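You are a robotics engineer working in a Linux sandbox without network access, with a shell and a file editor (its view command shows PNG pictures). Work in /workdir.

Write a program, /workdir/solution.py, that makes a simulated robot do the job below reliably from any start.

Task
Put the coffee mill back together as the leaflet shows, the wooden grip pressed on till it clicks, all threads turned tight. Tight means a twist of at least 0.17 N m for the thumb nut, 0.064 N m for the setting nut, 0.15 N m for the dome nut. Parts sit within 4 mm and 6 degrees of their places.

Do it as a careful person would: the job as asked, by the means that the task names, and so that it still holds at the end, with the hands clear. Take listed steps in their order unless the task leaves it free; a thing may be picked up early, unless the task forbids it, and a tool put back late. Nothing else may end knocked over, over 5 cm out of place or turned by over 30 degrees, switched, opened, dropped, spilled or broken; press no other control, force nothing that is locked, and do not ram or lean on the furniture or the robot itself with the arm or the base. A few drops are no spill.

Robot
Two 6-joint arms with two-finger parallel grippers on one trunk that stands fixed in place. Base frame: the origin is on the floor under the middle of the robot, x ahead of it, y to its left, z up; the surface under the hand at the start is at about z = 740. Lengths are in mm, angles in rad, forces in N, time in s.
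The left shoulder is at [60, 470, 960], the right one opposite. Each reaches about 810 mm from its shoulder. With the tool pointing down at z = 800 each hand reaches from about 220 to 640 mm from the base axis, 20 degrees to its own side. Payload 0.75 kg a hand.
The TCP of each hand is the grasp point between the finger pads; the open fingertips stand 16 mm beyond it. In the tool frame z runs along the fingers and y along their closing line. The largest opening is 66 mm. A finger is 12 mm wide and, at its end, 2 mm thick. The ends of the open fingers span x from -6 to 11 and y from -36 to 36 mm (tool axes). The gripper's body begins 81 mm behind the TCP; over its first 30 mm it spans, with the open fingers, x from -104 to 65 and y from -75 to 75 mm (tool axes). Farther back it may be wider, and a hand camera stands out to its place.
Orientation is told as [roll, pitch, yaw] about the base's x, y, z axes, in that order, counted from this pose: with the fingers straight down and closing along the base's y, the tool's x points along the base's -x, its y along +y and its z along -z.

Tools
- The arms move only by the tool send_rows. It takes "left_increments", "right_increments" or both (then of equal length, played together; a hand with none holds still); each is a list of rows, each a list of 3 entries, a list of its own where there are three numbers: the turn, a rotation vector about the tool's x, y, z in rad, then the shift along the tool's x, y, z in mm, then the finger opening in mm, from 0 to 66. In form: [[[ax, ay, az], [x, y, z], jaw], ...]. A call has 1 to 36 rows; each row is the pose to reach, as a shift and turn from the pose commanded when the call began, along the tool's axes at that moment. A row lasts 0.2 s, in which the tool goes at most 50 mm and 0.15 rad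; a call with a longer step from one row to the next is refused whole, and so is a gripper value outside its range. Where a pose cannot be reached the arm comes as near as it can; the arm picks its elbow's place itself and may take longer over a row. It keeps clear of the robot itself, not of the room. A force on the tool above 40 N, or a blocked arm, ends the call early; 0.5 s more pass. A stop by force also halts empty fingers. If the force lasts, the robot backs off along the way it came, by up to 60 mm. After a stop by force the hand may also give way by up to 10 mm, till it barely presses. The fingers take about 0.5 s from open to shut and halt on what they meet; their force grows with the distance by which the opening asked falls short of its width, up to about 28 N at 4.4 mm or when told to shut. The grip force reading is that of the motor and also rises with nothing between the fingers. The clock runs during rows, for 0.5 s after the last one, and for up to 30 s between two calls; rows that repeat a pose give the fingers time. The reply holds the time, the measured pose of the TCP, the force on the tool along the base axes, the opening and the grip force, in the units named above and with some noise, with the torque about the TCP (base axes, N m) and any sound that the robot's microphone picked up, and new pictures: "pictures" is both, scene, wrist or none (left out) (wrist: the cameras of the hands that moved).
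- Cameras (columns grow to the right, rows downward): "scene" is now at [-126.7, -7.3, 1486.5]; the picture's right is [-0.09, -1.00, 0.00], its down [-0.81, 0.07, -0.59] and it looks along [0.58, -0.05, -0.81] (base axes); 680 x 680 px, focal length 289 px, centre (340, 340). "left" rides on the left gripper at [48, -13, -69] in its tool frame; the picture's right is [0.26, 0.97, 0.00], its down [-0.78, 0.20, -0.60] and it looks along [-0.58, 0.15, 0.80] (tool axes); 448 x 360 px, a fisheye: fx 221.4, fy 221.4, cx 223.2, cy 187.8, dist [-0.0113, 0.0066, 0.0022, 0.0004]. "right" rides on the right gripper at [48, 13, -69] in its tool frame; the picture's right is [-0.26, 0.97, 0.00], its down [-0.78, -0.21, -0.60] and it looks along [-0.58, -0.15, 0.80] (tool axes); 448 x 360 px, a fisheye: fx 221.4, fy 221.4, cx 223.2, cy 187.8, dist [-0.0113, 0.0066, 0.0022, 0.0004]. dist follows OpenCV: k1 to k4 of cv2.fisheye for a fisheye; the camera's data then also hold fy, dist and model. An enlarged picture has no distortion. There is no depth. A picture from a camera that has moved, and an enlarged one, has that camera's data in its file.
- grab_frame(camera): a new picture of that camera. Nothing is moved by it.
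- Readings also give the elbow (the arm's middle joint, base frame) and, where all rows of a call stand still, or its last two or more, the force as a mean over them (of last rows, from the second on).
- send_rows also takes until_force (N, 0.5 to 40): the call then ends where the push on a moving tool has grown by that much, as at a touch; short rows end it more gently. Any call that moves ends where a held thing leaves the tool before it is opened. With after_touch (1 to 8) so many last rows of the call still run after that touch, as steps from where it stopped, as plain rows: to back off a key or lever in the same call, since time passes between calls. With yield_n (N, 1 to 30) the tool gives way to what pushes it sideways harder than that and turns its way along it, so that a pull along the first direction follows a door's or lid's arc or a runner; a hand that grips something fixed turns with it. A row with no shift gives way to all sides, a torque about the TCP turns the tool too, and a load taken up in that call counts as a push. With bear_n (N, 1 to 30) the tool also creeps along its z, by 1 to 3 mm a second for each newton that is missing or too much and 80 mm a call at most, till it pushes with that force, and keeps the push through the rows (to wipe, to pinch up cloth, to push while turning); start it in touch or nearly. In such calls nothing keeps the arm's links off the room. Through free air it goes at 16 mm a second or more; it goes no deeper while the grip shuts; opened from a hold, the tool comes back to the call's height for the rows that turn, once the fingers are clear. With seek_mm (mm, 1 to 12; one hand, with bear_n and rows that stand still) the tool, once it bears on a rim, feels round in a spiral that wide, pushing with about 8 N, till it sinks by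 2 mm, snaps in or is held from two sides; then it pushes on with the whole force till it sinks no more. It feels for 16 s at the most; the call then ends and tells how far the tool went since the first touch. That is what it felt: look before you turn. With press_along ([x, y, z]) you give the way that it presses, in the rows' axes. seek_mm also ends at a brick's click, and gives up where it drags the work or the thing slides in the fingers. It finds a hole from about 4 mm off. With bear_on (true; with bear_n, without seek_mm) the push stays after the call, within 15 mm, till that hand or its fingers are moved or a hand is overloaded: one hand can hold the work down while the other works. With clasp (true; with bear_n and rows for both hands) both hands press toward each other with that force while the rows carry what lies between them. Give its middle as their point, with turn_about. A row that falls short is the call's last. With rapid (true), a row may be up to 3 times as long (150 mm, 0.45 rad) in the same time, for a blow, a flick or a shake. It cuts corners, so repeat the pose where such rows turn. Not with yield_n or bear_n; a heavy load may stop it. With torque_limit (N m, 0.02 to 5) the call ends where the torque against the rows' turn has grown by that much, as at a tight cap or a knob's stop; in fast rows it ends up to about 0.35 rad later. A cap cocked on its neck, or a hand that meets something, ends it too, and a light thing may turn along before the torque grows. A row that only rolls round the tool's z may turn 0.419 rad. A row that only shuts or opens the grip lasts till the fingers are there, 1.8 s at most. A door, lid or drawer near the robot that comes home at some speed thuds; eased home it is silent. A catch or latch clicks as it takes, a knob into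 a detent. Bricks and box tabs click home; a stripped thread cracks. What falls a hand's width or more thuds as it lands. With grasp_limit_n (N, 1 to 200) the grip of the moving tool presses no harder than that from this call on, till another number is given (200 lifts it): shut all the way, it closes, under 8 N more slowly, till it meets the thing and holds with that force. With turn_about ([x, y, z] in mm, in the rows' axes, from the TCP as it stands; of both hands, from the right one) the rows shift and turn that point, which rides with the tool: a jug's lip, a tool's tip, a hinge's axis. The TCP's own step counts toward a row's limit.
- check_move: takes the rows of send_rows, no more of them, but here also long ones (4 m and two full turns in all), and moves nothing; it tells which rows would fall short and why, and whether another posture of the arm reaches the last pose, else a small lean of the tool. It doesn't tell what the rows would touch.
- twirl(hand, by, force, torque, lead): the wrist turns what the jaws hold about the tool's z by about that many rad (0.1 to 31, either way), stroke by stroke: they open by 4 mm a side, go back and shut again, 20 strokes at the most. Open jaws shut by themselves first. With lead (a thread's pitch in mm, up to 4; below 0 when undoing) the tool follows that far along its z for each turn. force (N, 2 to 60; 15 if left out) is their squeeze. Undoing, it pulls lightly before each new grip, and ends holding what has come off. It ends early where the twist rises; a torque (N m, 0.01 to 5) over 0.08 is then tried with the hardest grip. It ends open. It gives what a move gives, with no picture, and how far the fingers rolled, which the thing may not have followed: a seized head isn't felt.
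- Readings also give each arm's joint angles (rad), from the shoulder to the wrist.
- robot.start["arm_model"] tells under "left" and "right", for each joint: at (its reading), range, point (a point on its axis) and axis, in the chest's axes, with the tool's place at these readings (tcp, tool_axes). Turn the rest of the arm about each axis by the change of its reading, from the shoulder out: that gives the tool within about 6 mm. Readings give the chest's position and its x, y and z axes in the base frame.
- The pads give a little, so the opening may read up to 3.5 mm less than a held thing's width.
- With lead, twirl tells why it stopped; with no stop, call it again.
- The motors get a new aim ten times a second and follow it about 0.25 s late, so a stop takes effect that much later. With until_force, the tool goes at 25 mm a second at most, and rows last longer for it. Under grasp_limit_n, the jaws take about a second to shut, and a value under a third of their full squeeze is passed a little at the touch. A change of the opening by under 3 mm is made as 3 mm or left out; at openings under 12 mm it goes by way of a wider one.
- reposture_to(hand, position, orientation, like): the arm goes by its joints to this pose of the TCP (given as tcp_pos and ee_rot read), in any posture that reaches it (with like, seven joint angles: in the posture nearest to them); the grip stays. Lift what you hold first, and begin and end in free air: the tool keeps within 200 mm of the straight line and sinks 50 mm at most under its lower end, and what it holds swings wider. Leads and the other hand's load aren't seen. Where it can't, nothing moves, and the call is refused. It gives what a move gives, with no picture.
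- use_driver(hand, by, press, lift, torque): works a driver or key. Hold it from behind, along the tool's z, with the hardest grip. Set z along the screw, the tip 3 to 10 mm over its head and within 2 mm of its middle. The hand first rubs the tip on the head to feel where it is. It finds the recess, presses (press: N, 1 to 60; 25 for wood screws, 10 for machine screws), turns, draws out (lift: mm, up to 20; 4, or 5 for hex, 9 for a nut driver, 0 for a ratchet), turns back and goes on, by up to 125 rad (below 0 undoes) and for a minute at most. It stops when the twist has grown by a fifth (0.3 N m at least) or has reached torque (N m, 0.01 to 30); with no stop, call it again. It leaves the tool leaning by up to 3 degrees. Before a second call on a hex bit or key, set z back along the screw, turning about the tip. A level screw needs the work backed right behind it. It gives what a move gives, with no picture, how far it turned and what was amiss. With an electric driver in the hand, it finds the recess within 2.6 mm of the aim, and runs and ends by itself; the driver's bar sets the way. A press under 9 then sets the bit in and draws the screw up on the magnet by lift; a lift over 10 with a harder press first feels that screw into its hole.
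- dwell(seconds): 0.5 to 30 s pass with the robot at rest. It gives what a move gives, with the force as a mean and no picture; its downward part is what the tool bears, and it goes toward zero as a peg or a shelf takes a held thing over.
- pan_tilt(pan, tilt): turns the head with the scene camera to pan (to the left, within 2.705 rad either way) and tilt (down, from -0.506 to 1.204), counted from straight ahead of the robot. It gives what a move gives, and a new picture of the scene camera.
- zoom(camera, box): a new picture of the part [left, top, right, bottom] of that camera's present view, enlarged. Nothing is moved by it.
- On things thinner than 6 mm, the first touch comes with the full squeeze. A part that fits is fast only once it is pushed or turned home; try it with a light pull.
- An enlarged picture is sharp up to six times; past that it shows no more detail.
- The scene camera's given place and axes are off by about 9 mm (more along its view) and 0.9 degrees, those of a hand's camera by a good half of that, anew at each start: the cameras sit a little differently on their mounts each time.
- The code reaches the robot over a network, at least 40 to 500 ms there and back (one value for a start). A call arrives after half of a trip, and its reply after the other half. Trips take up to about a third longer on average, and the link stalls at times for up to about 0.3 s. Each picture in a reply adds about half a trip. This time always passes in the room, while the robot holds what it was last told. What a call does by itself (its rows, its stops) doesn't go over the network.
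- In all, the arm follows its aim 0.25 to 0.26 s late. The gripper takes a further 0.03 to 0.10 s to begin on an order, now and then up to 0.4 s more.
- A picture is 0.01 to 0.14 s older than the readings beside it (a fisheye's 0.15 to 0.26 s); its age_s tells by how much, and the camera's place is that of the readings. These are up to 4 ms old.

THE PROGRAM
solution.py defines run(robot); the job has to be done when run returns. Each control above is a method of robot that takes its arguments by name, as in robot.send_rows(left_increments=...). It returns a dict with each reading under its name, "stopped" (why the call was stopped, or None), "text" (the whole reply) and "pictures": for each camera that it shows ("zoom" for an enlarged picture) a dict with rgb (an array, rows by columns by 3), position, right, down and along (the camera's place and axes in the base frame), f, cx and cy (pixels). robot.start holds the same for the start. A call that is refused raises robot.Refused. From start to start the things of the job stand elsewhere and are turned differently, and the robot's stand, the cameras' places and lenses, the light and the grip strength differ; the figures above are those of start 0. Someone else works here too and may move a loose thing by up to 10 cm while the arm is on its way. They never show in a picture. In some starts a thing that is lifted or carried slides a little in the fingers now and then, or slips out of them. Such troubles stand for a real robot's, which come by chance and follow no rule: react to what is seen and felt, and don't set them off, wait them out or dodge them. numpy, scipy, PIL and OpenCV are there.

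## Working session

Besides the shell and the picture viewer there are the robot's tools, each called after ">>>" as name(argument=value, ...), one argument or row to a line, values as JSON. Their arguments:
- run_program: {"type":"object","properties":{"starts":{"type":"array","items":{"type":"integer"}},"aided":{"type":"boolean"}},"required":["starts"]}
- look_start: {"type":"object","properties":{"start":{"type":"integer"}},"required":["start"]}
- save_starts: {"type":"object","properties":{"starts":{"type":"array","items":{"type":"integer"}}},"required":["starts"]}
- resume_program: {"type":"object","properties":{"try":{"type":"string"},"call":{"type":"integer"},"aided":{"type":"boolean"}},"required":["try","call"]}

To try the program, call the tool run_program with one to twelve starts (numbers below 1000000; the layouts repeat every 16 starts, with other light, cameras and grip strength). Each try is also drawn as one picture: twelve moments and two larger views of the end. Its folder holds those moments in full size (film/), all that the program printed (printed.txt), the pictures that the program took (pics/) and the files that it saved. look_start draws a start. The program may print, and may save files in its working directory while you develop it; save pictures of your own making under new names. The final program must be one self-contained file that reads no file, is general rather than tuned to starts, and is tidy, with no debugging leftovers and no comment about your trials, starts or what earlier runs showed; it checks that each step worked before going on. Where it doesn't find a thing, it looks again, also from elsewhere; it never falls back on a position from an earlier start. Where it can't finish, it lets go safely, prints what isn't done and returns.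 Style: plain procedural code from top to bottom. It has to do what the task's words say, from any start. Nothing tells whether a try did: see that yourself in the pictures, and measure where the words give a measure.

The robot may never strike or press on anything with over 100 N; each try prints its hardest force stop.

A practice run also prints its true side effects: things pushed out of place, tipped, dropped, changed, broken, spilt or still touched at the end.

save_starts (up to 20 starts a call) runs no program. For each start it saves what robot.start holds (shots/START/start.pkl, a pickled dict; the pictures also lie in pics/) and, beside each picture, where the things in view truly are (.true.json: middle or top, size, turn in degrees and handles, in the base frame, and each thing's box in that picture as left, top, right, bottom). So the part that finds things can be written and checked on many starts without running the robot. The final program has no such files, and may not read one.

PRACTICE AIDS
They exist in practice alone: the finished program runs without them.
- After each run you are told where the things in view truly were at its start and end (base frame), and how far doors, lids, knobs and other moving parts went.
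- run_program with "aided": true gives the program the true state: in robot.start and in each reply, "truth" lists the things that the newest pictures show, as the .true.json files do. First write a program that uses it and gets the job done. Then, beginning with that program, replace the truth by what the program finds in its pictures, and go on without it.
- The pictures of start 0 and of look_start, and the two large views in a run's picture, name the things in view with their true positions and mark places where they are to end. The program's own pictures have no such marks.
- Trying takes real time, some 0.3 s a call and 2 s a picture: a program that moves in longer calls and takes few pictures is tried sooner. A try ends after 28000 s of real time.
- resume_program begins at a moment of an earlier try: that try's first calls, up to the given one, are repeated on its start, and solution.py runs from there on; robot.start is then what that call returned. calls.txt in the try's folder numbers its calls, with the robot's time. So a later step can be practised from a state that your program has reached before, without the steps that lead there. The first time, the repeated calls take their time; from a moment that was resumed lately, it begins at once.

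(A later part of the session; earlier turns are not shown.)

```bash
cd /workdir && cat src/5_plan.py src/6_look.py
```

```text
# ---------------------------------------------------------------- grips and ways

FINGER_BULK = [(16, -6, 11, 0, 2), (-27, -19, 24, 0, 23), (-50, -28, 32, 5, 31), (-80, -28, 32, 6, 33)]
FINGER_PLANES = [np.unique(ConvexHull(corners).equations.round(4), axis=0) for corners in finger_slices(FINGER_BULK)]
BODY_BULK = [np.vstack([grid((-21, 21), (-75, 75), (-104, -80)), grid((-33, 33), (-25, 25), (-104, -80))]),
             grid((30, 65), (-29, 29), (-92, -65)), grid((-116, -20), (-24, 24), (-148, -96)),
             grid((-32, 32), (-32, 32), (-230, -100))]
BODY_PLANES = [np.unique(ConvexHull(corners).equations.round(4), axis=0) for corners in BODY_BULK]
# The robot's own base plate, and a wall behind the parts that keeps the hands off the leaflet.
BOUNDS = np.vstack([grid((120, 150, 180), span(400, 8), (810, 830)),
                    [(730 + .15 * up, y, TABLE + up) for y in range(-560, -50, 12) for up in range(0, 360, 12)]])
ANY_TILT = (-90, 90)
MAKESHIFT = 200  # marks grips that will only do for moving a part on the table
WORK = dict(spot=None,  # where the mill is put together
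            reserved=[],  # the room kept for it till it is there
            strays=[])  # parts that have to be looked for


def opening_for(width):
    return min(66, max(width, 16) + 14)


def all_round(count, first=0):
    return first + np.arange(count) * 360 / count


def grips_of(kind):
    """The ways to hold a part: the tool's pose in the part's frame, the width held and how much worse the grip is."""
    if kind == 'hopper':  # by its sloping wall
        wall = frame([0, -37.5, 24], turn([np.radians(27), 0, 0]))
        return [(flat(yaw=around) @ wall @ aim([0, 0, 0], yaw, tilt) @ frame([-2, 0, -8]), 3, abs(tilt))
                for around in all_round(24) for yaw in (0, 180) for tilt in (0, -20, 20)]
    spots = {  # x, y, height of the fingertips, directions of the tool, width
        'case': [(-52.9, y, z, (90, -90), 8) for y in (-12, 0, 12) for z in (66, 71)]
        + [(x, -49.7, z, (0,), 14.3) for x in (-12, 0) for z in (66, 71)],
        'board': [(x, 0, 1.5, (90, -90), 41.6) for x in (-41.2, 41.2)]
        + [(0, y, 1.5, (0, 180), 41.6) for y in (-41.2, 41.2)],
        'tray': [(-26, 0, 14, (0, 180), 56.8)],
        'ring': [(0, 0, 17, all_round(24), 52)],
        'spindle': [(0, 0, 82, all_round(24), 8)],
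        'bridge': [(0, 0, -3, (90, -90), 18)],
        'thumb': [(0, 0, 2.5, all_round(12, 15), 24.1)],
        'spacer': [(0, 0, 2.5, all_round(24), 16)],
        'setting': [(0, 0, 2, all_round(10), 32.3)],
        'crank': [(0, -30, -3, (90, -90), 10.8)],
        'collar': [(0, 0, 2, all_round(24), 18)],
        'dome': [(0, 0, 2, all_round(8, 22.5), 23.3)],
        'grip': [(0, 0, 17, all_round(24), 28)]}[kind]
    grips = []
    for x, y, low, yaws, width in spots:
        for tilt in (0, 12, 24, 35, 43, 50, 56, -12, -24, -35, -43, -50):
            height = low + 5 * np.cos(np.radians(tilt)) + 8.5 * abs(np.sin(np.radians(tilt)))
            grips += [(aim([x, y, height], yaw, tilt) @ frame([-3 * np.sign(tilt) or -2 * (kind != 'dome'), 0, -11]), width,
                       max(tilt, -1.3 * tilt) + min(abs(x), abs(y))) for yaw in yaws]
    if kind == 'board':
        grips += [(flat(yaw=askew) @ grip, width + .7, worse + MAKESHIFT) for grip, width, worse in grips
                  for askew in (-9, 9)]
    return grips


GRIPS = {kind: grips_of(kind) for kind in TINTS}


def obstacles(*apart_from):
    return np.vstack([BOUNDS, *WORK['reserved'], *(dots_of(name) for name in THINGS if name not in apart_from)])


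def gaps(pose, opening, dots):
    """How far the dots stay from the gripper's body and from its fingers."""
    dots = apply(inv(pose), dots)
    dots = dots[(np.abs(dots - [-25, 0, -105]) < [115, 100, 145]).all(1)]
    beside = np.c_[dots[:, 0], np.abs(dots[:, 1]) - opening / 2, dots[:, 2]]
    return [min((planes[:, :3] @ near.T + planes[:, 3:]).max(0).min(initial=25) for planes in bulk)
            for near, bulk in ((dots, BODY_PLANES), (beside, FINGER_PLANES))]


def strain(hand, pose, rise=0):
    """How awkward a pose is for the arm; infinite where it can't reach it, or rise from it."""
    angles = np.array([angles_for(hand, pose), angles_for(hand, raised(pose, rise))])
    if (angles < LOWEST).any() or (angles > HIGHEST).any():
        return np.inf
    _, shoulder, elbow, forearm, _, wrist = angles[0]
    return (1000 * max(0, shoulder - 1.34) + 60 * max(0, .75 - elbow) + 200 * max(0, .6 - angles[:, 2].min())
            + 10 * abs(forearm) + 3 * abs(wrist))


def grip_costs(name, pose, hand, wanted, narrower=0):
    """For each of the wanted grips, how awkward it is with the part at this pose."""
    kind, dots, own = kind_of(name), obstacles(name), dots_of(name, pose)
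    dots = dots[norm(dots[:, :2] - pose[:2, 3], axis=1) < 230]
    rise = ENTRIES[kind][1] + 8 if pose[2, 3] > TABLE + 50 else 60
    costs = np.full(len(wanted), np.inf)
    for i in np.flatnonzero(wanted):
        grip, width, _ = GRIPS[kind][i]
        cost, opening = strain(hand, pose @ grip, rise), opening_for(width)
        if cost < np.inf:
            body, fingers = np.min([gaps(raised(pose @ grip, up), opening - narrower, dots) for up in (0, 30)], 0)
            own_body, own_fingers = gaps(pose @ grip, opening, own)
            room = min(body, fingers + 2, 2 * own_body, apply(pose @ grip, np.vstack(BODY_BULK))[:, 2].min() - TABLE)
            if room > 1.5 and own_fingers > -.5:
                costs[i] = cost + 200 / room + 60 * (own_fingers < .8)
    return costs


def plan_carry(name, start, goal, tilts=ANY_TILT):
    """The best way to take a part from start to goal: its cost, the hand, the grip, the width and the end pose."""
    kind = kind_of(name)
    grips, widths, worse = map(np.array, zip(*GRIPS[kind]))
    leans = -np.degrees(np.arcsin((goal @ grips)[:, 2, 0]))
    yaws = all_round({**SYMMETRY, **FLATS}.get(kind, 24))
    turned = np.array([flat(yaw=yaw) @ grips for yaw in yaws])
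    twins = cKDTree(grips.reshape(-1, 16)).query(turned.reshape(len(yaws), -1, 16))[1]
    wanted = (leans > tilts[0] - 3) & (leans < tilts[1] + 3) & ((worse < MAKESHIFT) | (goal[2, 3] < TABLE + 50))
    plans = []
    for hand in ARMS:
        taking = grip_costs(name, start, hand, wanted)
        leaving = grip_costs(name, goal, hand, np.isin(np.arange(len(grips)), twins[:, taking < np.inf]), 6)
        costs = taking + leaving[twins] + worse
        way, best = np.unravel_index(costs.argmin(), costs.shape)
        plans.append((costs.min(), hand, grips[best], widths[best], goal @ flat(yaw=yaws[way])))
    return min((plan for plan in plans if plan[0] < np.inf), key=lambda plan: plan[0], default=None)


def lifted(hand, angles, height):
    """The joint angles with the tool brought up to a height, and drawn in where the arm is too short for that."""
    pose = true_pose(hand, angles)
    if pose[2, 3] > height - 5:
        return angles
    for inward in range(0, 120, 10):
        angles = angles_for(hand, frame([*unit(SHOULDERS[hand][:2] - pose[:2, 3]) * inward, height - pose[2, 3]]) @ pose)
        if angles[2] > .55:
            break
    return np.clip(angles, LOWEST - .2, HIGHEST + [0, 0, 0, .2, 0, .2])


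def room_along(hand, corners, dots):
    """The least room that the hand and its load have on a way, apart from near its ends."""
    arm = ARMS[hand]
    poses = [true_pose(hand, angles) for a, b in zip(corners, corners[1:])
             for angles in np.linspace(a, b, 2 + int(np.abs(b - a) @ [22, 22, 14, 7, 7, 3]))]
    tree, room = cKDTree(dots), 25
    for pose in poses:
        here = min(gaps(pose, arm['width'] if arm['held'] else arm['jaw'], dots))
        if arm['held']:
            load = dots_of(arm['held'], pose @ inv(arm['grip']))
            load = load[::len(load) // 400 + 1]
            here = min(here, tree.query(load, distance_upper_bound=25)[0].min(), load[:, 2].min() - TABLE)
        from_end = min(norm(change_to(pose, end) * [1, 1, 1, 60, 60, 60]) for end in (poses[0], poses[-1]))
        room = min(room, here + max(0, 20 - from_end / 4))
    return room


def travel(hand, pose, speed=36):
    """Goes to a pose by the lowest way that clears everything."""
    arm = ARMS[hand]
    if arm['held'] != 'case':
        arm['bias'] = np.zeros(6)
    start, end, dots, ways = arm['goal'], angles_for(hand, pose), obstacles(arm['held'])[::3], []
    for height in np.arange(min(pose[2, 3], tool(hand)[2, 3], 1000), 1070, 30):
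        corners = [start, lifted(hand, start, height), lifted(hand, end, height), end]
        ways.append((room_along(hand, corners, dots), corners))
        if ways[-1][0] > 19:
            break
    corners = max(ways, key=lambda way: way[0])[1]
    follow(hand, [angles for a, b in zip(corners, corners[1:]) if a is not b
                  for angles in path_between(hand, a, b, speed, False)])


def park(*hands):
    for hand in hands:
        pose = aim([340, 390 * np.sign(SHOULDERS[hand][1]), 1020], 0)
        if norm(tool(hand)[:3, 3] - pose[:3, 3]) > 30 and not ARMS[hand]['barring']:
            travel(hand, pose)


def other(hand):
    return 'left' if hand == 'right' else 'right'


# ---------------------------------------------------------------- looking

SCENE = {}  # the scene camera: its given pose, its rig and its whole view


def scene_view(left, top, right, bottom):
    picture = call('zoom', camera='scene', box=[float(left), float(top), float(right), float(bottom)])['pictures']['zoom']
    return view_of(picture, SCENE['rig'], inv(SCENE['given']) @ camera_of(picture))


def table_views(down=0):
    """Three enlarged pictures that cover the work area, with the hands out of the way."""
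    park(*ARMS)
    f, (cx, cy) = SCENE['view']['f'], SCENE['view']['centre']
    return [scene_view(cx + f * (side - .26), cy + f * (down - .26), cx + f * (side + .26), cy + f * (down + .26))
            for side in (-.36, 0, .36)]


def hand_view(hand, place=None, radius=0):
    """A picture of the hand's camera: whole, or enlarged round a ball at a place."""
    arm = ARMS[hand]
    if place is None:
        picture = call('grab_frame', camera=hand)['pictures'][hand]
    else:
        lens = arm['lens']
        middle = apply(inv(tool(hand) @ arm['mount'] @ lens['mount']), place)
        half = np.clip(lens['f'] * np.arctan(radius / norm(middle)), 55, 130)
        at = np.clip(pixel(lens, middle), half + 1, lens['size'] - half - 1)
        picture = call('zoom', camera=hand, box=np.r_[at - half, at + half].tolist())['pictures']['zoom']
    screens = [(FINGERS[side], flat(y=side * reading(hand, 'width') / 2)) for side in FINGERS]
    if arm['held']:
        screens.append((SHAPES[kind_of(arm['held'])], inv(arm['grip'])))
    return view_of(picture, piece(tool(hand)), arm['mount'] @ inv(read_pose(hand)) @ camera_of(picture), screens)


def loose_spread(name, aside, up):
    return aside, aside, up, 0, 0, 6 * (kind_of(name) in SYMMETRY or kind_of(name) in FLATS)


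def find_all():
    """Finds every part from the scene camera and gives the pictures."""
    picture = call('pan_tilt', pan=-.06, tilt=.87)['pictures']['scene']
    SCENE.update(given=camera_of(picture), rig=piece(camera_of(picture)))
    SCENE['view'] = view_of(picture, SCENE['rig'], np.eye(4))
    views = table_views()
    for good, reach in ((.5, 48), (.5, 180), (.4, 180)):
        for name in [*TINTS, 'thumb 2']:
            for height in (10, 0) if name in ON_RESTS else (0,):
                if name not in THINGS:
                    score, pose = search(views, name, standing(name, TABLE + height, reach=reach))
                    if score > good:
                        THINGS[name] = pose
        if len(THINGS) > 3:
            adjust(views, (4, 3, 2))
        if len(THINGS) == len(SEATS):
            THINGS['rest'] = THINGS['board'] @ flat(z=-10)
            THINGS['rest 2'] = THINGS['bridge'] @ flat(-27, 0, -10)
            return [dict(view, maps=None, blur=None) for view in views]
        views = table_views(.08 if good == .5 and reach == 48 else -.04)
    raise Mishap('not found: ' + ', '.join(name for name in SEATS if name not in THINGS))


def adjust(views, reaches):
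    """Fits all parts and all cameras' rigs together."""
    pieces = {name: part(name, loose_spread(name, 30, 1 if name in ON_RESTS else .1)) for name in THINGS if name in SEATS}
    rig = SCENE['rig']
    rig.update(piece(SCENE['given'], spread=(7, 7, 7, .6, .6, .6)), pose=rig['pose'])
    fit(views, list(pieces.values()), reaches)
    rig.update(piece(rig['pose']))
    for rest, name in (('rest', 'board'), ('rest 2', 'bridge')):
        if rest in THINGS:
            THINGS[rest] = pieces[name]['pose'] @ inv(THINGS[name]) @ THINGS[rest]
    THINGS.update({name: thing['pose'] for name, thing in pieces.items()})


def find_mount(hand):
    """Finds how the hand's camera sits, from where it sees the fingertips."""
    arm = ARMS[hand]
    arm['lens'] = hand_view(hand)
    rig = piece(arm['lens']['mount'], spread=(5, 5, 5, .5, .5, .5))
    views, pieces = [], []
    for opening in (14, 40, 66):
        half = set_jaw(hand, opening) / 2
        call('dwell', seconds=.5)
        view = hand_view(hand, apply(tool(hand), [0, 0, -6]), 42)
        pieces.append(piece(np.eye(4), [(FINGERTIPS[side], flat(y=side * half)) for side in FINGERTIPS],
                            (.02, .02, .02, 0, 0, 0)))
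        views.append(dict(view, rig=rig, mount=inv(rig['pose']) @ view['mount'], screens=(), shows=pieces[-1:]))
    shifts = grid(span(16, 1), span(16, 1), span(22, 1.4))
    scores = sum(agreement(view, *outline(view, [tips], 8)[0], shifts @ eye(view)[:3, :3])
                 for view, tips in zip(views, pieces))
    rig['pose'] = frame(-shifts[scores.argmax()]) @ rig['pose']
    fit(views, pieces, (6, 4, 3, 2))
    if rig['score'] < .4:
        raise Mishap(f'the {hand} camera does not show the fingers where they should be')
    arm['mount'] = rig['pose'] @ inv(rig['guess'])


def solve_errors(hand, views):
    """Sets the arm's errors so that its joint readings give the poses that its camera saw."""
    usual = np.r_[np.radians([1, 1, 1.3, 2.5, 1.7, 2.5]), 8, 8, 2]

    def misses(scaled):
        return np.concatenate([scaled] + [change_to(view['rig']['pose'], true_pose(hand, view['joints'], scaled * usual))
                                          * [1.4, 1.4, 1.4, 300, 300, 300] for view in views])

    ARMS[hand]['errors'] = least_squares(misses, ARMS[hand]['errors'] / usual, loss='soft_l1', f_scale=2).x * usual


def place_view(hand, view):
    """Finds where the hand was from the parts that its picture shows, and tells whether that worked."""
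    view['rig'] = piece(true_pose(hand, view['joints']), spread=(15, 15, 15, 4, 4, 4))
    pieces = [part(name, (.7, .7, 0, 0, 0, .3)) for name in SEATS]
    swivel(view, pieces)
    fit([view], pieces, (8, 6, 4, 3, 2))
    return view['rig']['score'] > .62 and view['rig']['seen'] > 120


def calibrate(scene_views):
    """Looks at the parts from several poses of each hand, to find how far its joint readings are off."""
    shots = {}
    for hand in ARMS:
        side, views, good = np.sign(SHOULDERS[hand][1]), [], []
        for x, y, z, yaw, tilt in ((470, 140, 1000, 20, 0), (600, 190, 960, -20, 24), (570, 40, 960, 50, 30),
                                   (440, 270, 930, -10, 0), (400, 60, 930, -50, 0), (300, 10, 950, 10, -8)):
            travel(hand, aim([x, side * y, z], -side * yaw, tilt))
            if not views:
                find_mount(hand)
            views.append(dict(hand_view(hand), joints=joints(hand)))
            if place_view(hand, views[-1]):
                good.append(views[-1])
                solve_errors(hand, good)
        good += [view for view in views if view['rig']['score'] <= .62 and place_view(hand, view)]
        if len(good) < 3:
            raise Mishap(f'the {hand} camera does not show the parts where they should be')
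        shots[hand] = good
        park(hand)
    for view in shots['left'] + shots['right']:
        view['rig']['spread'] *= 5
    adjust(scene_views + shots['left'] + shots['right'], (3, 2, 2))
    for hand in ARMS:
        solve_errors(hand, shots[hand])
    drift = np.mean([arm['errors'][6:] for arm in ARMS.values()], 0) * [1, 1, 0]
    for arm in ARMS.values():
        arm['errors'][6:] -= drift
    THINGS.update({name: frame(-drift) @ pose for name, pose in THINGS.items()})
    SCENE['rig'].update(piece(frame(-drift) @ SCENE['rig']['pose']))


def close_view(hand, dots):
    middle = (dots.min(0) + dots.max(0)) / 2
    return hand_view(hand, middle, norm(dots - middle, axis=1).max() + 14)


def locate(hand, name):
    """Finds a loose part in a close picture from the hand, and tells whether it is about where it was."""
    kind, view = kind_of(name), close_view(hand, dots_of(name))
    thing, others = part(name, loose_spread(name, 3, 2)), bystanders(THINGS[name][:3, 3], name)
    yaws = span(180 / FLATS[kind], 6) if kind in FLATS else span(3 * (kind in SYMMETRY), 1.5)
    slide(view, thing, others, grid(span(12, .6), span(12, .6), (-2, 0, 2)), grid([0], [0], yaws))
    fit([view], [thing, *others])
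    if thing['score'] > .55:
        THINGS[name] = thing['pose']
    return thing['score'] > .55


def find_again(name):
    """Looks for a loose part from the scene camera: first near where it was, then all over."""
    heights = (TABLE, TABLE + 10) if name in ON_RESTS else (TABLE,)
    stances = [stance for height in heights for stance in standing(name, height)]
    for down in (0, .1, -.06):
        views = table_views(down)
        for area in ((THINGS[name][:2, 3], (150, 150)), ()):
            score, pose = search(views, name, stances, *area)
            if score > .55:
                THINGS[name] = pose
                return
    raise Mishap(f'the {name} is nowhere to be seen')


def locate_load(hand):
    """Finds how the held part sits in the fingers."""
    arm, pinch = ARMS[hand], frame([3, 0, 9])
    view = close_view(hand, dots_of(arm['held'], tool(hand) @ inv(arm['grip'])))
    view.update(rig=piece(np.eye(4)), screens=view['screens'][:2])
    load = piece(pinch, [(SHAPES[kind_of(arm['held'])], inv(arm['grip'] @ pinch))], (2, .8, 1, 1, 3, 2))
    slide(view, load, [], grid(span(7, .5), span(1.5, .5), span(6, 1)), grid([0], span(6, 3), [0]))
    load['guess'] = frame(load['pose'][:3, 3] * [1, 0, 1])
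    fit([view], [load])
    if load['score'] < .4:
        raise Mishap(f'the {arm["held"]} does not sit in the fingers as it should')
    arm['grip'] = arm['grip'] @ pinch @ inv(load['pose'])


def vantage(hand, pose, marks):
    """A pose near the given one from which the camera sees the marks past the fingers and their load."""
    arm = ARMS[hand]
    to_camera, load = inv(arm['mount'] @ arm['lens']['mount']), dots_of(arm['held'], inv(arm['grip']))
    fingers = [dots + [0, side * arm['width'] / 2, 0] for side, dots in FINGER_DOTS.items()]
    screens, around = cKDTree(unit(apply(to_camera, np.vstack([load, *fingers])))), cKDTree(obstacles(arm['held']))

    def cost(step):
        rays = unit(apply(to_camera @ inv(pose), marks - step))
        free = np.minimum(screens.query(rays)[0], .75 - np.arccos(rays[:, 2]))
        return strain(hand, frame(step) @ pose) + norm(step) - 1200 * np.clip(free, .05, .15).sum()

    def room(step):
        there = frame(step) @ pose
        return min(*gaps(there, arm['width'], around.data), around.query(apply(there, load[::3]), 1, 0, 2, 13)[0].min(), 12)

    for step in sorted(grid(span(108, 9), span(108, 9), (0, 18)), key=cost):
        if min(room(step), room(step / 2)) >= room(0 * step):
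            return frame(step) @ pose


def seat_of(name, yaw=None):
    """The pose in which a part belongs on the mill; a round part may have another yaw."""
    seat = THINGS['crank'] @ flat(0, -80.2, 5.3) if name == 'grip' else THINGS['case'] @ SEATS[name]
    return seat if yaw is None else seat @ flat(yaw=yaw - yaw_of(seat))


def telling_shapes(name):
    """Once the ring is in, all work is on the mill's top, and of what is under the board only the studs count."""
    if 'ring' in BUILT and name in ('case', 'tray'):
        return [SHAPES['studs']] * (name == 'case')
    return [SHAPES[kind_of(name)]]


def locate_mill(view, loose=(), shifts=grid(span(3, .3), span(3, .3), [0]), yaws=(0,), reach=15):
    """Fits the mill to a picture, as a whole and then part by part, and gives the parts' pieces.

    The mill may be off by the reach, and the loose parts by any of the shifts and yaws.
    """
    within = {name: inv(THINGS['case']) @ THINGS[name] for name in BUILT}
    mill = piece(flat(*THINGS['case'][:2, 3], TABLE, yaw_of(THINGS['case'])),
                 [(shape, within[name]) for name in BUILT if name not in loose for shape in telling_shapes(name)],
                 (reach / 4, reach / 4, 2, .3, .3, reach / 8))
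    hiding, aside = [part(name) for name in loose], span(reach, .5 + reach / 75)
    slide(view, mill, hiding, grid(aside, aside, (-2, 0, 2)), grid([0], [0], span(reach - 12, reach / 10)))
    fit([view], [mill, *hiding], (5, 3))
    if mill['score'] < .4:
        raise Mishap('the mill is not where it was')
    THINGS.update({name: mill['pose'] @ within[name] for name in BUILT})
    pieces = {name: piece(THINGS[name], [(shape, np.eye(4)) for shape in telling_shapes(name)], PLAY[kind_of(name)])
              for name in BUILT}
    for name in loose:
        others = [piece(pieces[key]['pose'], pieces[key]['shapes']) for key in BUILT if key != name]
        slide(view, pieces[name], others, shifts, grid([0], [0], yaws))
    for name, thing in pieces.items():
        thing['guess'] = seat_of(name, yaw_of(thing['pose']))
    fit([view], list(pieces.values()))
    THINGS.update({name: thing['pose'] for name, thing in pieces.items()})
    return pieces


def survey():
    """Finds the mill, and the way that its crank points, from the scene camera."""
    park(*ARMS)
    at = pixel(SCENE['view'], apply(inv(eye(SCENE['view'])), THINGS['case'][:3, 3] + [0, 0, 110]))
    view, loose = scene_view(*at - 58, *at + 58), [name for name in BUILT if name == 'crank']
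    pieces = locate_mill(view, loose, grid([0], [0], span(4, 2)), all_round(120), 45)
    if any(pieces[name]['score'] < .5 for name in loose):
        raise Mishap('the crank is not on the spindle')



def locate_crank(hand):
    """The crank's pose as a level hand sees it. Such a hand's readings are further off, most of all in height."""
    crank = THINGS['crank']
    view = hand_view(hand, apply(crank, [0, -50, 12]), 60)
    group = piece(crank, [(SHAPES[name], inv(crank) @ THINGS[name]) for name in BUILT[BUILT.index('setting'):]],
                  (5, 5, 5, 2, 2, 3))
    slide(view, group, [], grid(span(12, 1), span(12, 1), span(12, 1)), grid([0], [0], span(4, 2)))
    fit([view], [group])
    if group['score'] < .5:
        raise Mishap('the crank is not where it was')
    return group['pose']
```

```bash
cd /workdir && cat src/7_handle.py
```

```text
# ---------------------------------------------------------------- taking and leaving parts

def viewing(pose):
    """The pose from which to look at what the fingers would hold; a tilted hand carries its camera lower."""
    return raised(pose, 45 - 55 * min(0, pose[2, 0]))


def take(hand, name, grip, width):
    """Grips the part over which the hand hovers."""
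    arm, pose = ARMS[hand], THINGS[name] @ grip
    move_exactly(hand, raised(pose, 26))
    move(hand, raised(pose, 13), 6, settle=False)
    glide(hand, pose, -1.2, [0, 0, 10], 2)
    trim(hand, pose)
    held = set_jaw(hand, 0)
    if not width - 4.5 < held < width + 2.5:
        set_jaw(hand, opening_for(width))
        move(hand, raised(pose, 45))
        raise Mishap(f'the fingers did not close on the {name} as they should')
    arm.update(held=name, grip=grip, width=held, origin=THINGS[name])


def let_go(hand, rise=50):
    arm = ARMS[hand]
    press(hand, 0)
    pose = tool(hand)
    THINGS[arm['held']], arm['held'] = pose @ inv(arm['grip']), None
    set_jaw(hand, opening_for(arm['width']) - 3)
    learn_lag(hand)
    if rise:
        move(hand, raised(pose, rise), 10)


def set_down(hand, pose):
    """Stands the held part on the table or on its rest."""
    arm = ARMS[hand]
    name, goal = arm['held'], pose @ arm['grip']
    travel(hand, raised(goal, 50), 20 if name == 'case' else 30)
    learn_lag(hand)
    move_exactly(hand, raised(goal, 24))
    move(hand, raised(goal, 10), 6, settle=False)
    glide(hand, goal, 1, [0, 0, 10], 2.5, 8 if name == 'case' else 3)
    let_go(hand, (viewing(goal) - goal)[2, 3])
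    THINGS[name] = aligned(THINGS[name], pose[:3, 2])
    THINGS[name][2, 3] = TABLE + 10 * (pose[2, 3] > TABLE + 7)
    if not locate(hand, name):
        find_again(name)


def in_the_way(name, pose):
    """Whether a part stands where the mill is to be built, or where the tray goes into it."""
    x, y, _ = apply(inv(WORK['spot']), dots_of(name, pose)).T
    return ((np.abs(x) < 115) & (np.abs(y) < 115) | (x < 0) & (np.abs(y) < 62) & (x > -290)).any()


def spare_spot(name, goal, tilts):
    """A free place on the table to which a part can be brought, and from which it can be brought to the goal."""
    if not plan_carry(name, THINGS[name], THINGS[name]):
        raise Mishap(f'no hand can get at the {name}')
    others = cKDTree(obstacles(name)[:, :2])
    footprint = DOTS[kind_of(name)][::len(DOTS[kind_of(name)]) // 150 + 1]
    turning = kind_of(name) in SYMMETRY
    spots = grid(range(260, 601, 20), span(280, 20), all_round(12) if turning else [0])
    detours = sum(weight * norm(spots[:, :2] - pose[:2, 3], axis=1)
                  + turning * ((spots[:, 2] - yaw_of(pose) + 180) % 360 - 180) ** 2 / 50
                  for pose, weight in ((THINGS[name], 1), (goal, 1.5)))
    spots = [flat(x, y, TABLE, yaw) for x, y, yaw in spots[np.argsort(detours)]]
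    for room, drop in ((45, 0), (25, 0), (25, 5), (12, 5)):
        free = (raised(spot, drop) for spot in spots if norm(spot[:2, 3] - WORK['spot'][:2, 3]) > 135 + room
                and apply(spot, footprint)[:, 1].max() < 335 - room
                and others.query(apply(spot, footprint)[:, :2], distance_upper_bound=room)[0].min() > room
                and not in_the_way(name, spot))
        good = []
        for _, spot in zip(range(80), free):
            onward = plan_carry(name, raised(spot, -drop), goal, tilts)
            there = onward and plan_carry(name, THINGS[name], spot)
            if there:
                good.append((there[0] + onward[0], spot))
            if len(good) == (12 if turning else 3):
                break
        if good:
            return min(good, key=lambda entry: entry[0])[1]
    raise Mishap(f'no hand can bring the {name} to its place')


def put_aside(name, goal, tilts):
    hand, end = grasp(name, spare_spot(name, goal, tilts))
    move(hand, raised(tool(hand), 40))
    set_down(hand, end)


def way_for(name, goal, tilts):
    """Plans how to bring a part to the goal; where no one grip will do, it first moves the part on the table."""
    for _ in range(3):
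        plan = plan_carry(name, THINGS[name], goal, tilts)
        if plan:
            return plan[1:]
        put_aside(name, goal, tilts)
    raise Mishap(f'no hand can bring the {name} to its place')


def grasp(name, goal, tilts=ANY_TILT):
    """Grips a part so that it can be brought to the goal. Gives the hand and the pose in which the part will arrive."""
    for _ in range(5):
        hand, grip, width, end = way_for(name, goal, tilts)
        expected = THINGS[name]
        park(other(hand))
        ARMS[hand]['jaw'] = opening_for(max(width, 28))
        travel(hand, viewing(expected @ grip))
        if not locate(hand, name):
            find_again(name)
        elif norm(THINGS[name][:3, 3] - expected[:3, 3]) < 6:
            ARMS[hand]['jaw'] = opening_for(width)
            take(hand, name, grip, width)
            return hand, end
    raise Mishap(f'the {name} could not be gripped')
```

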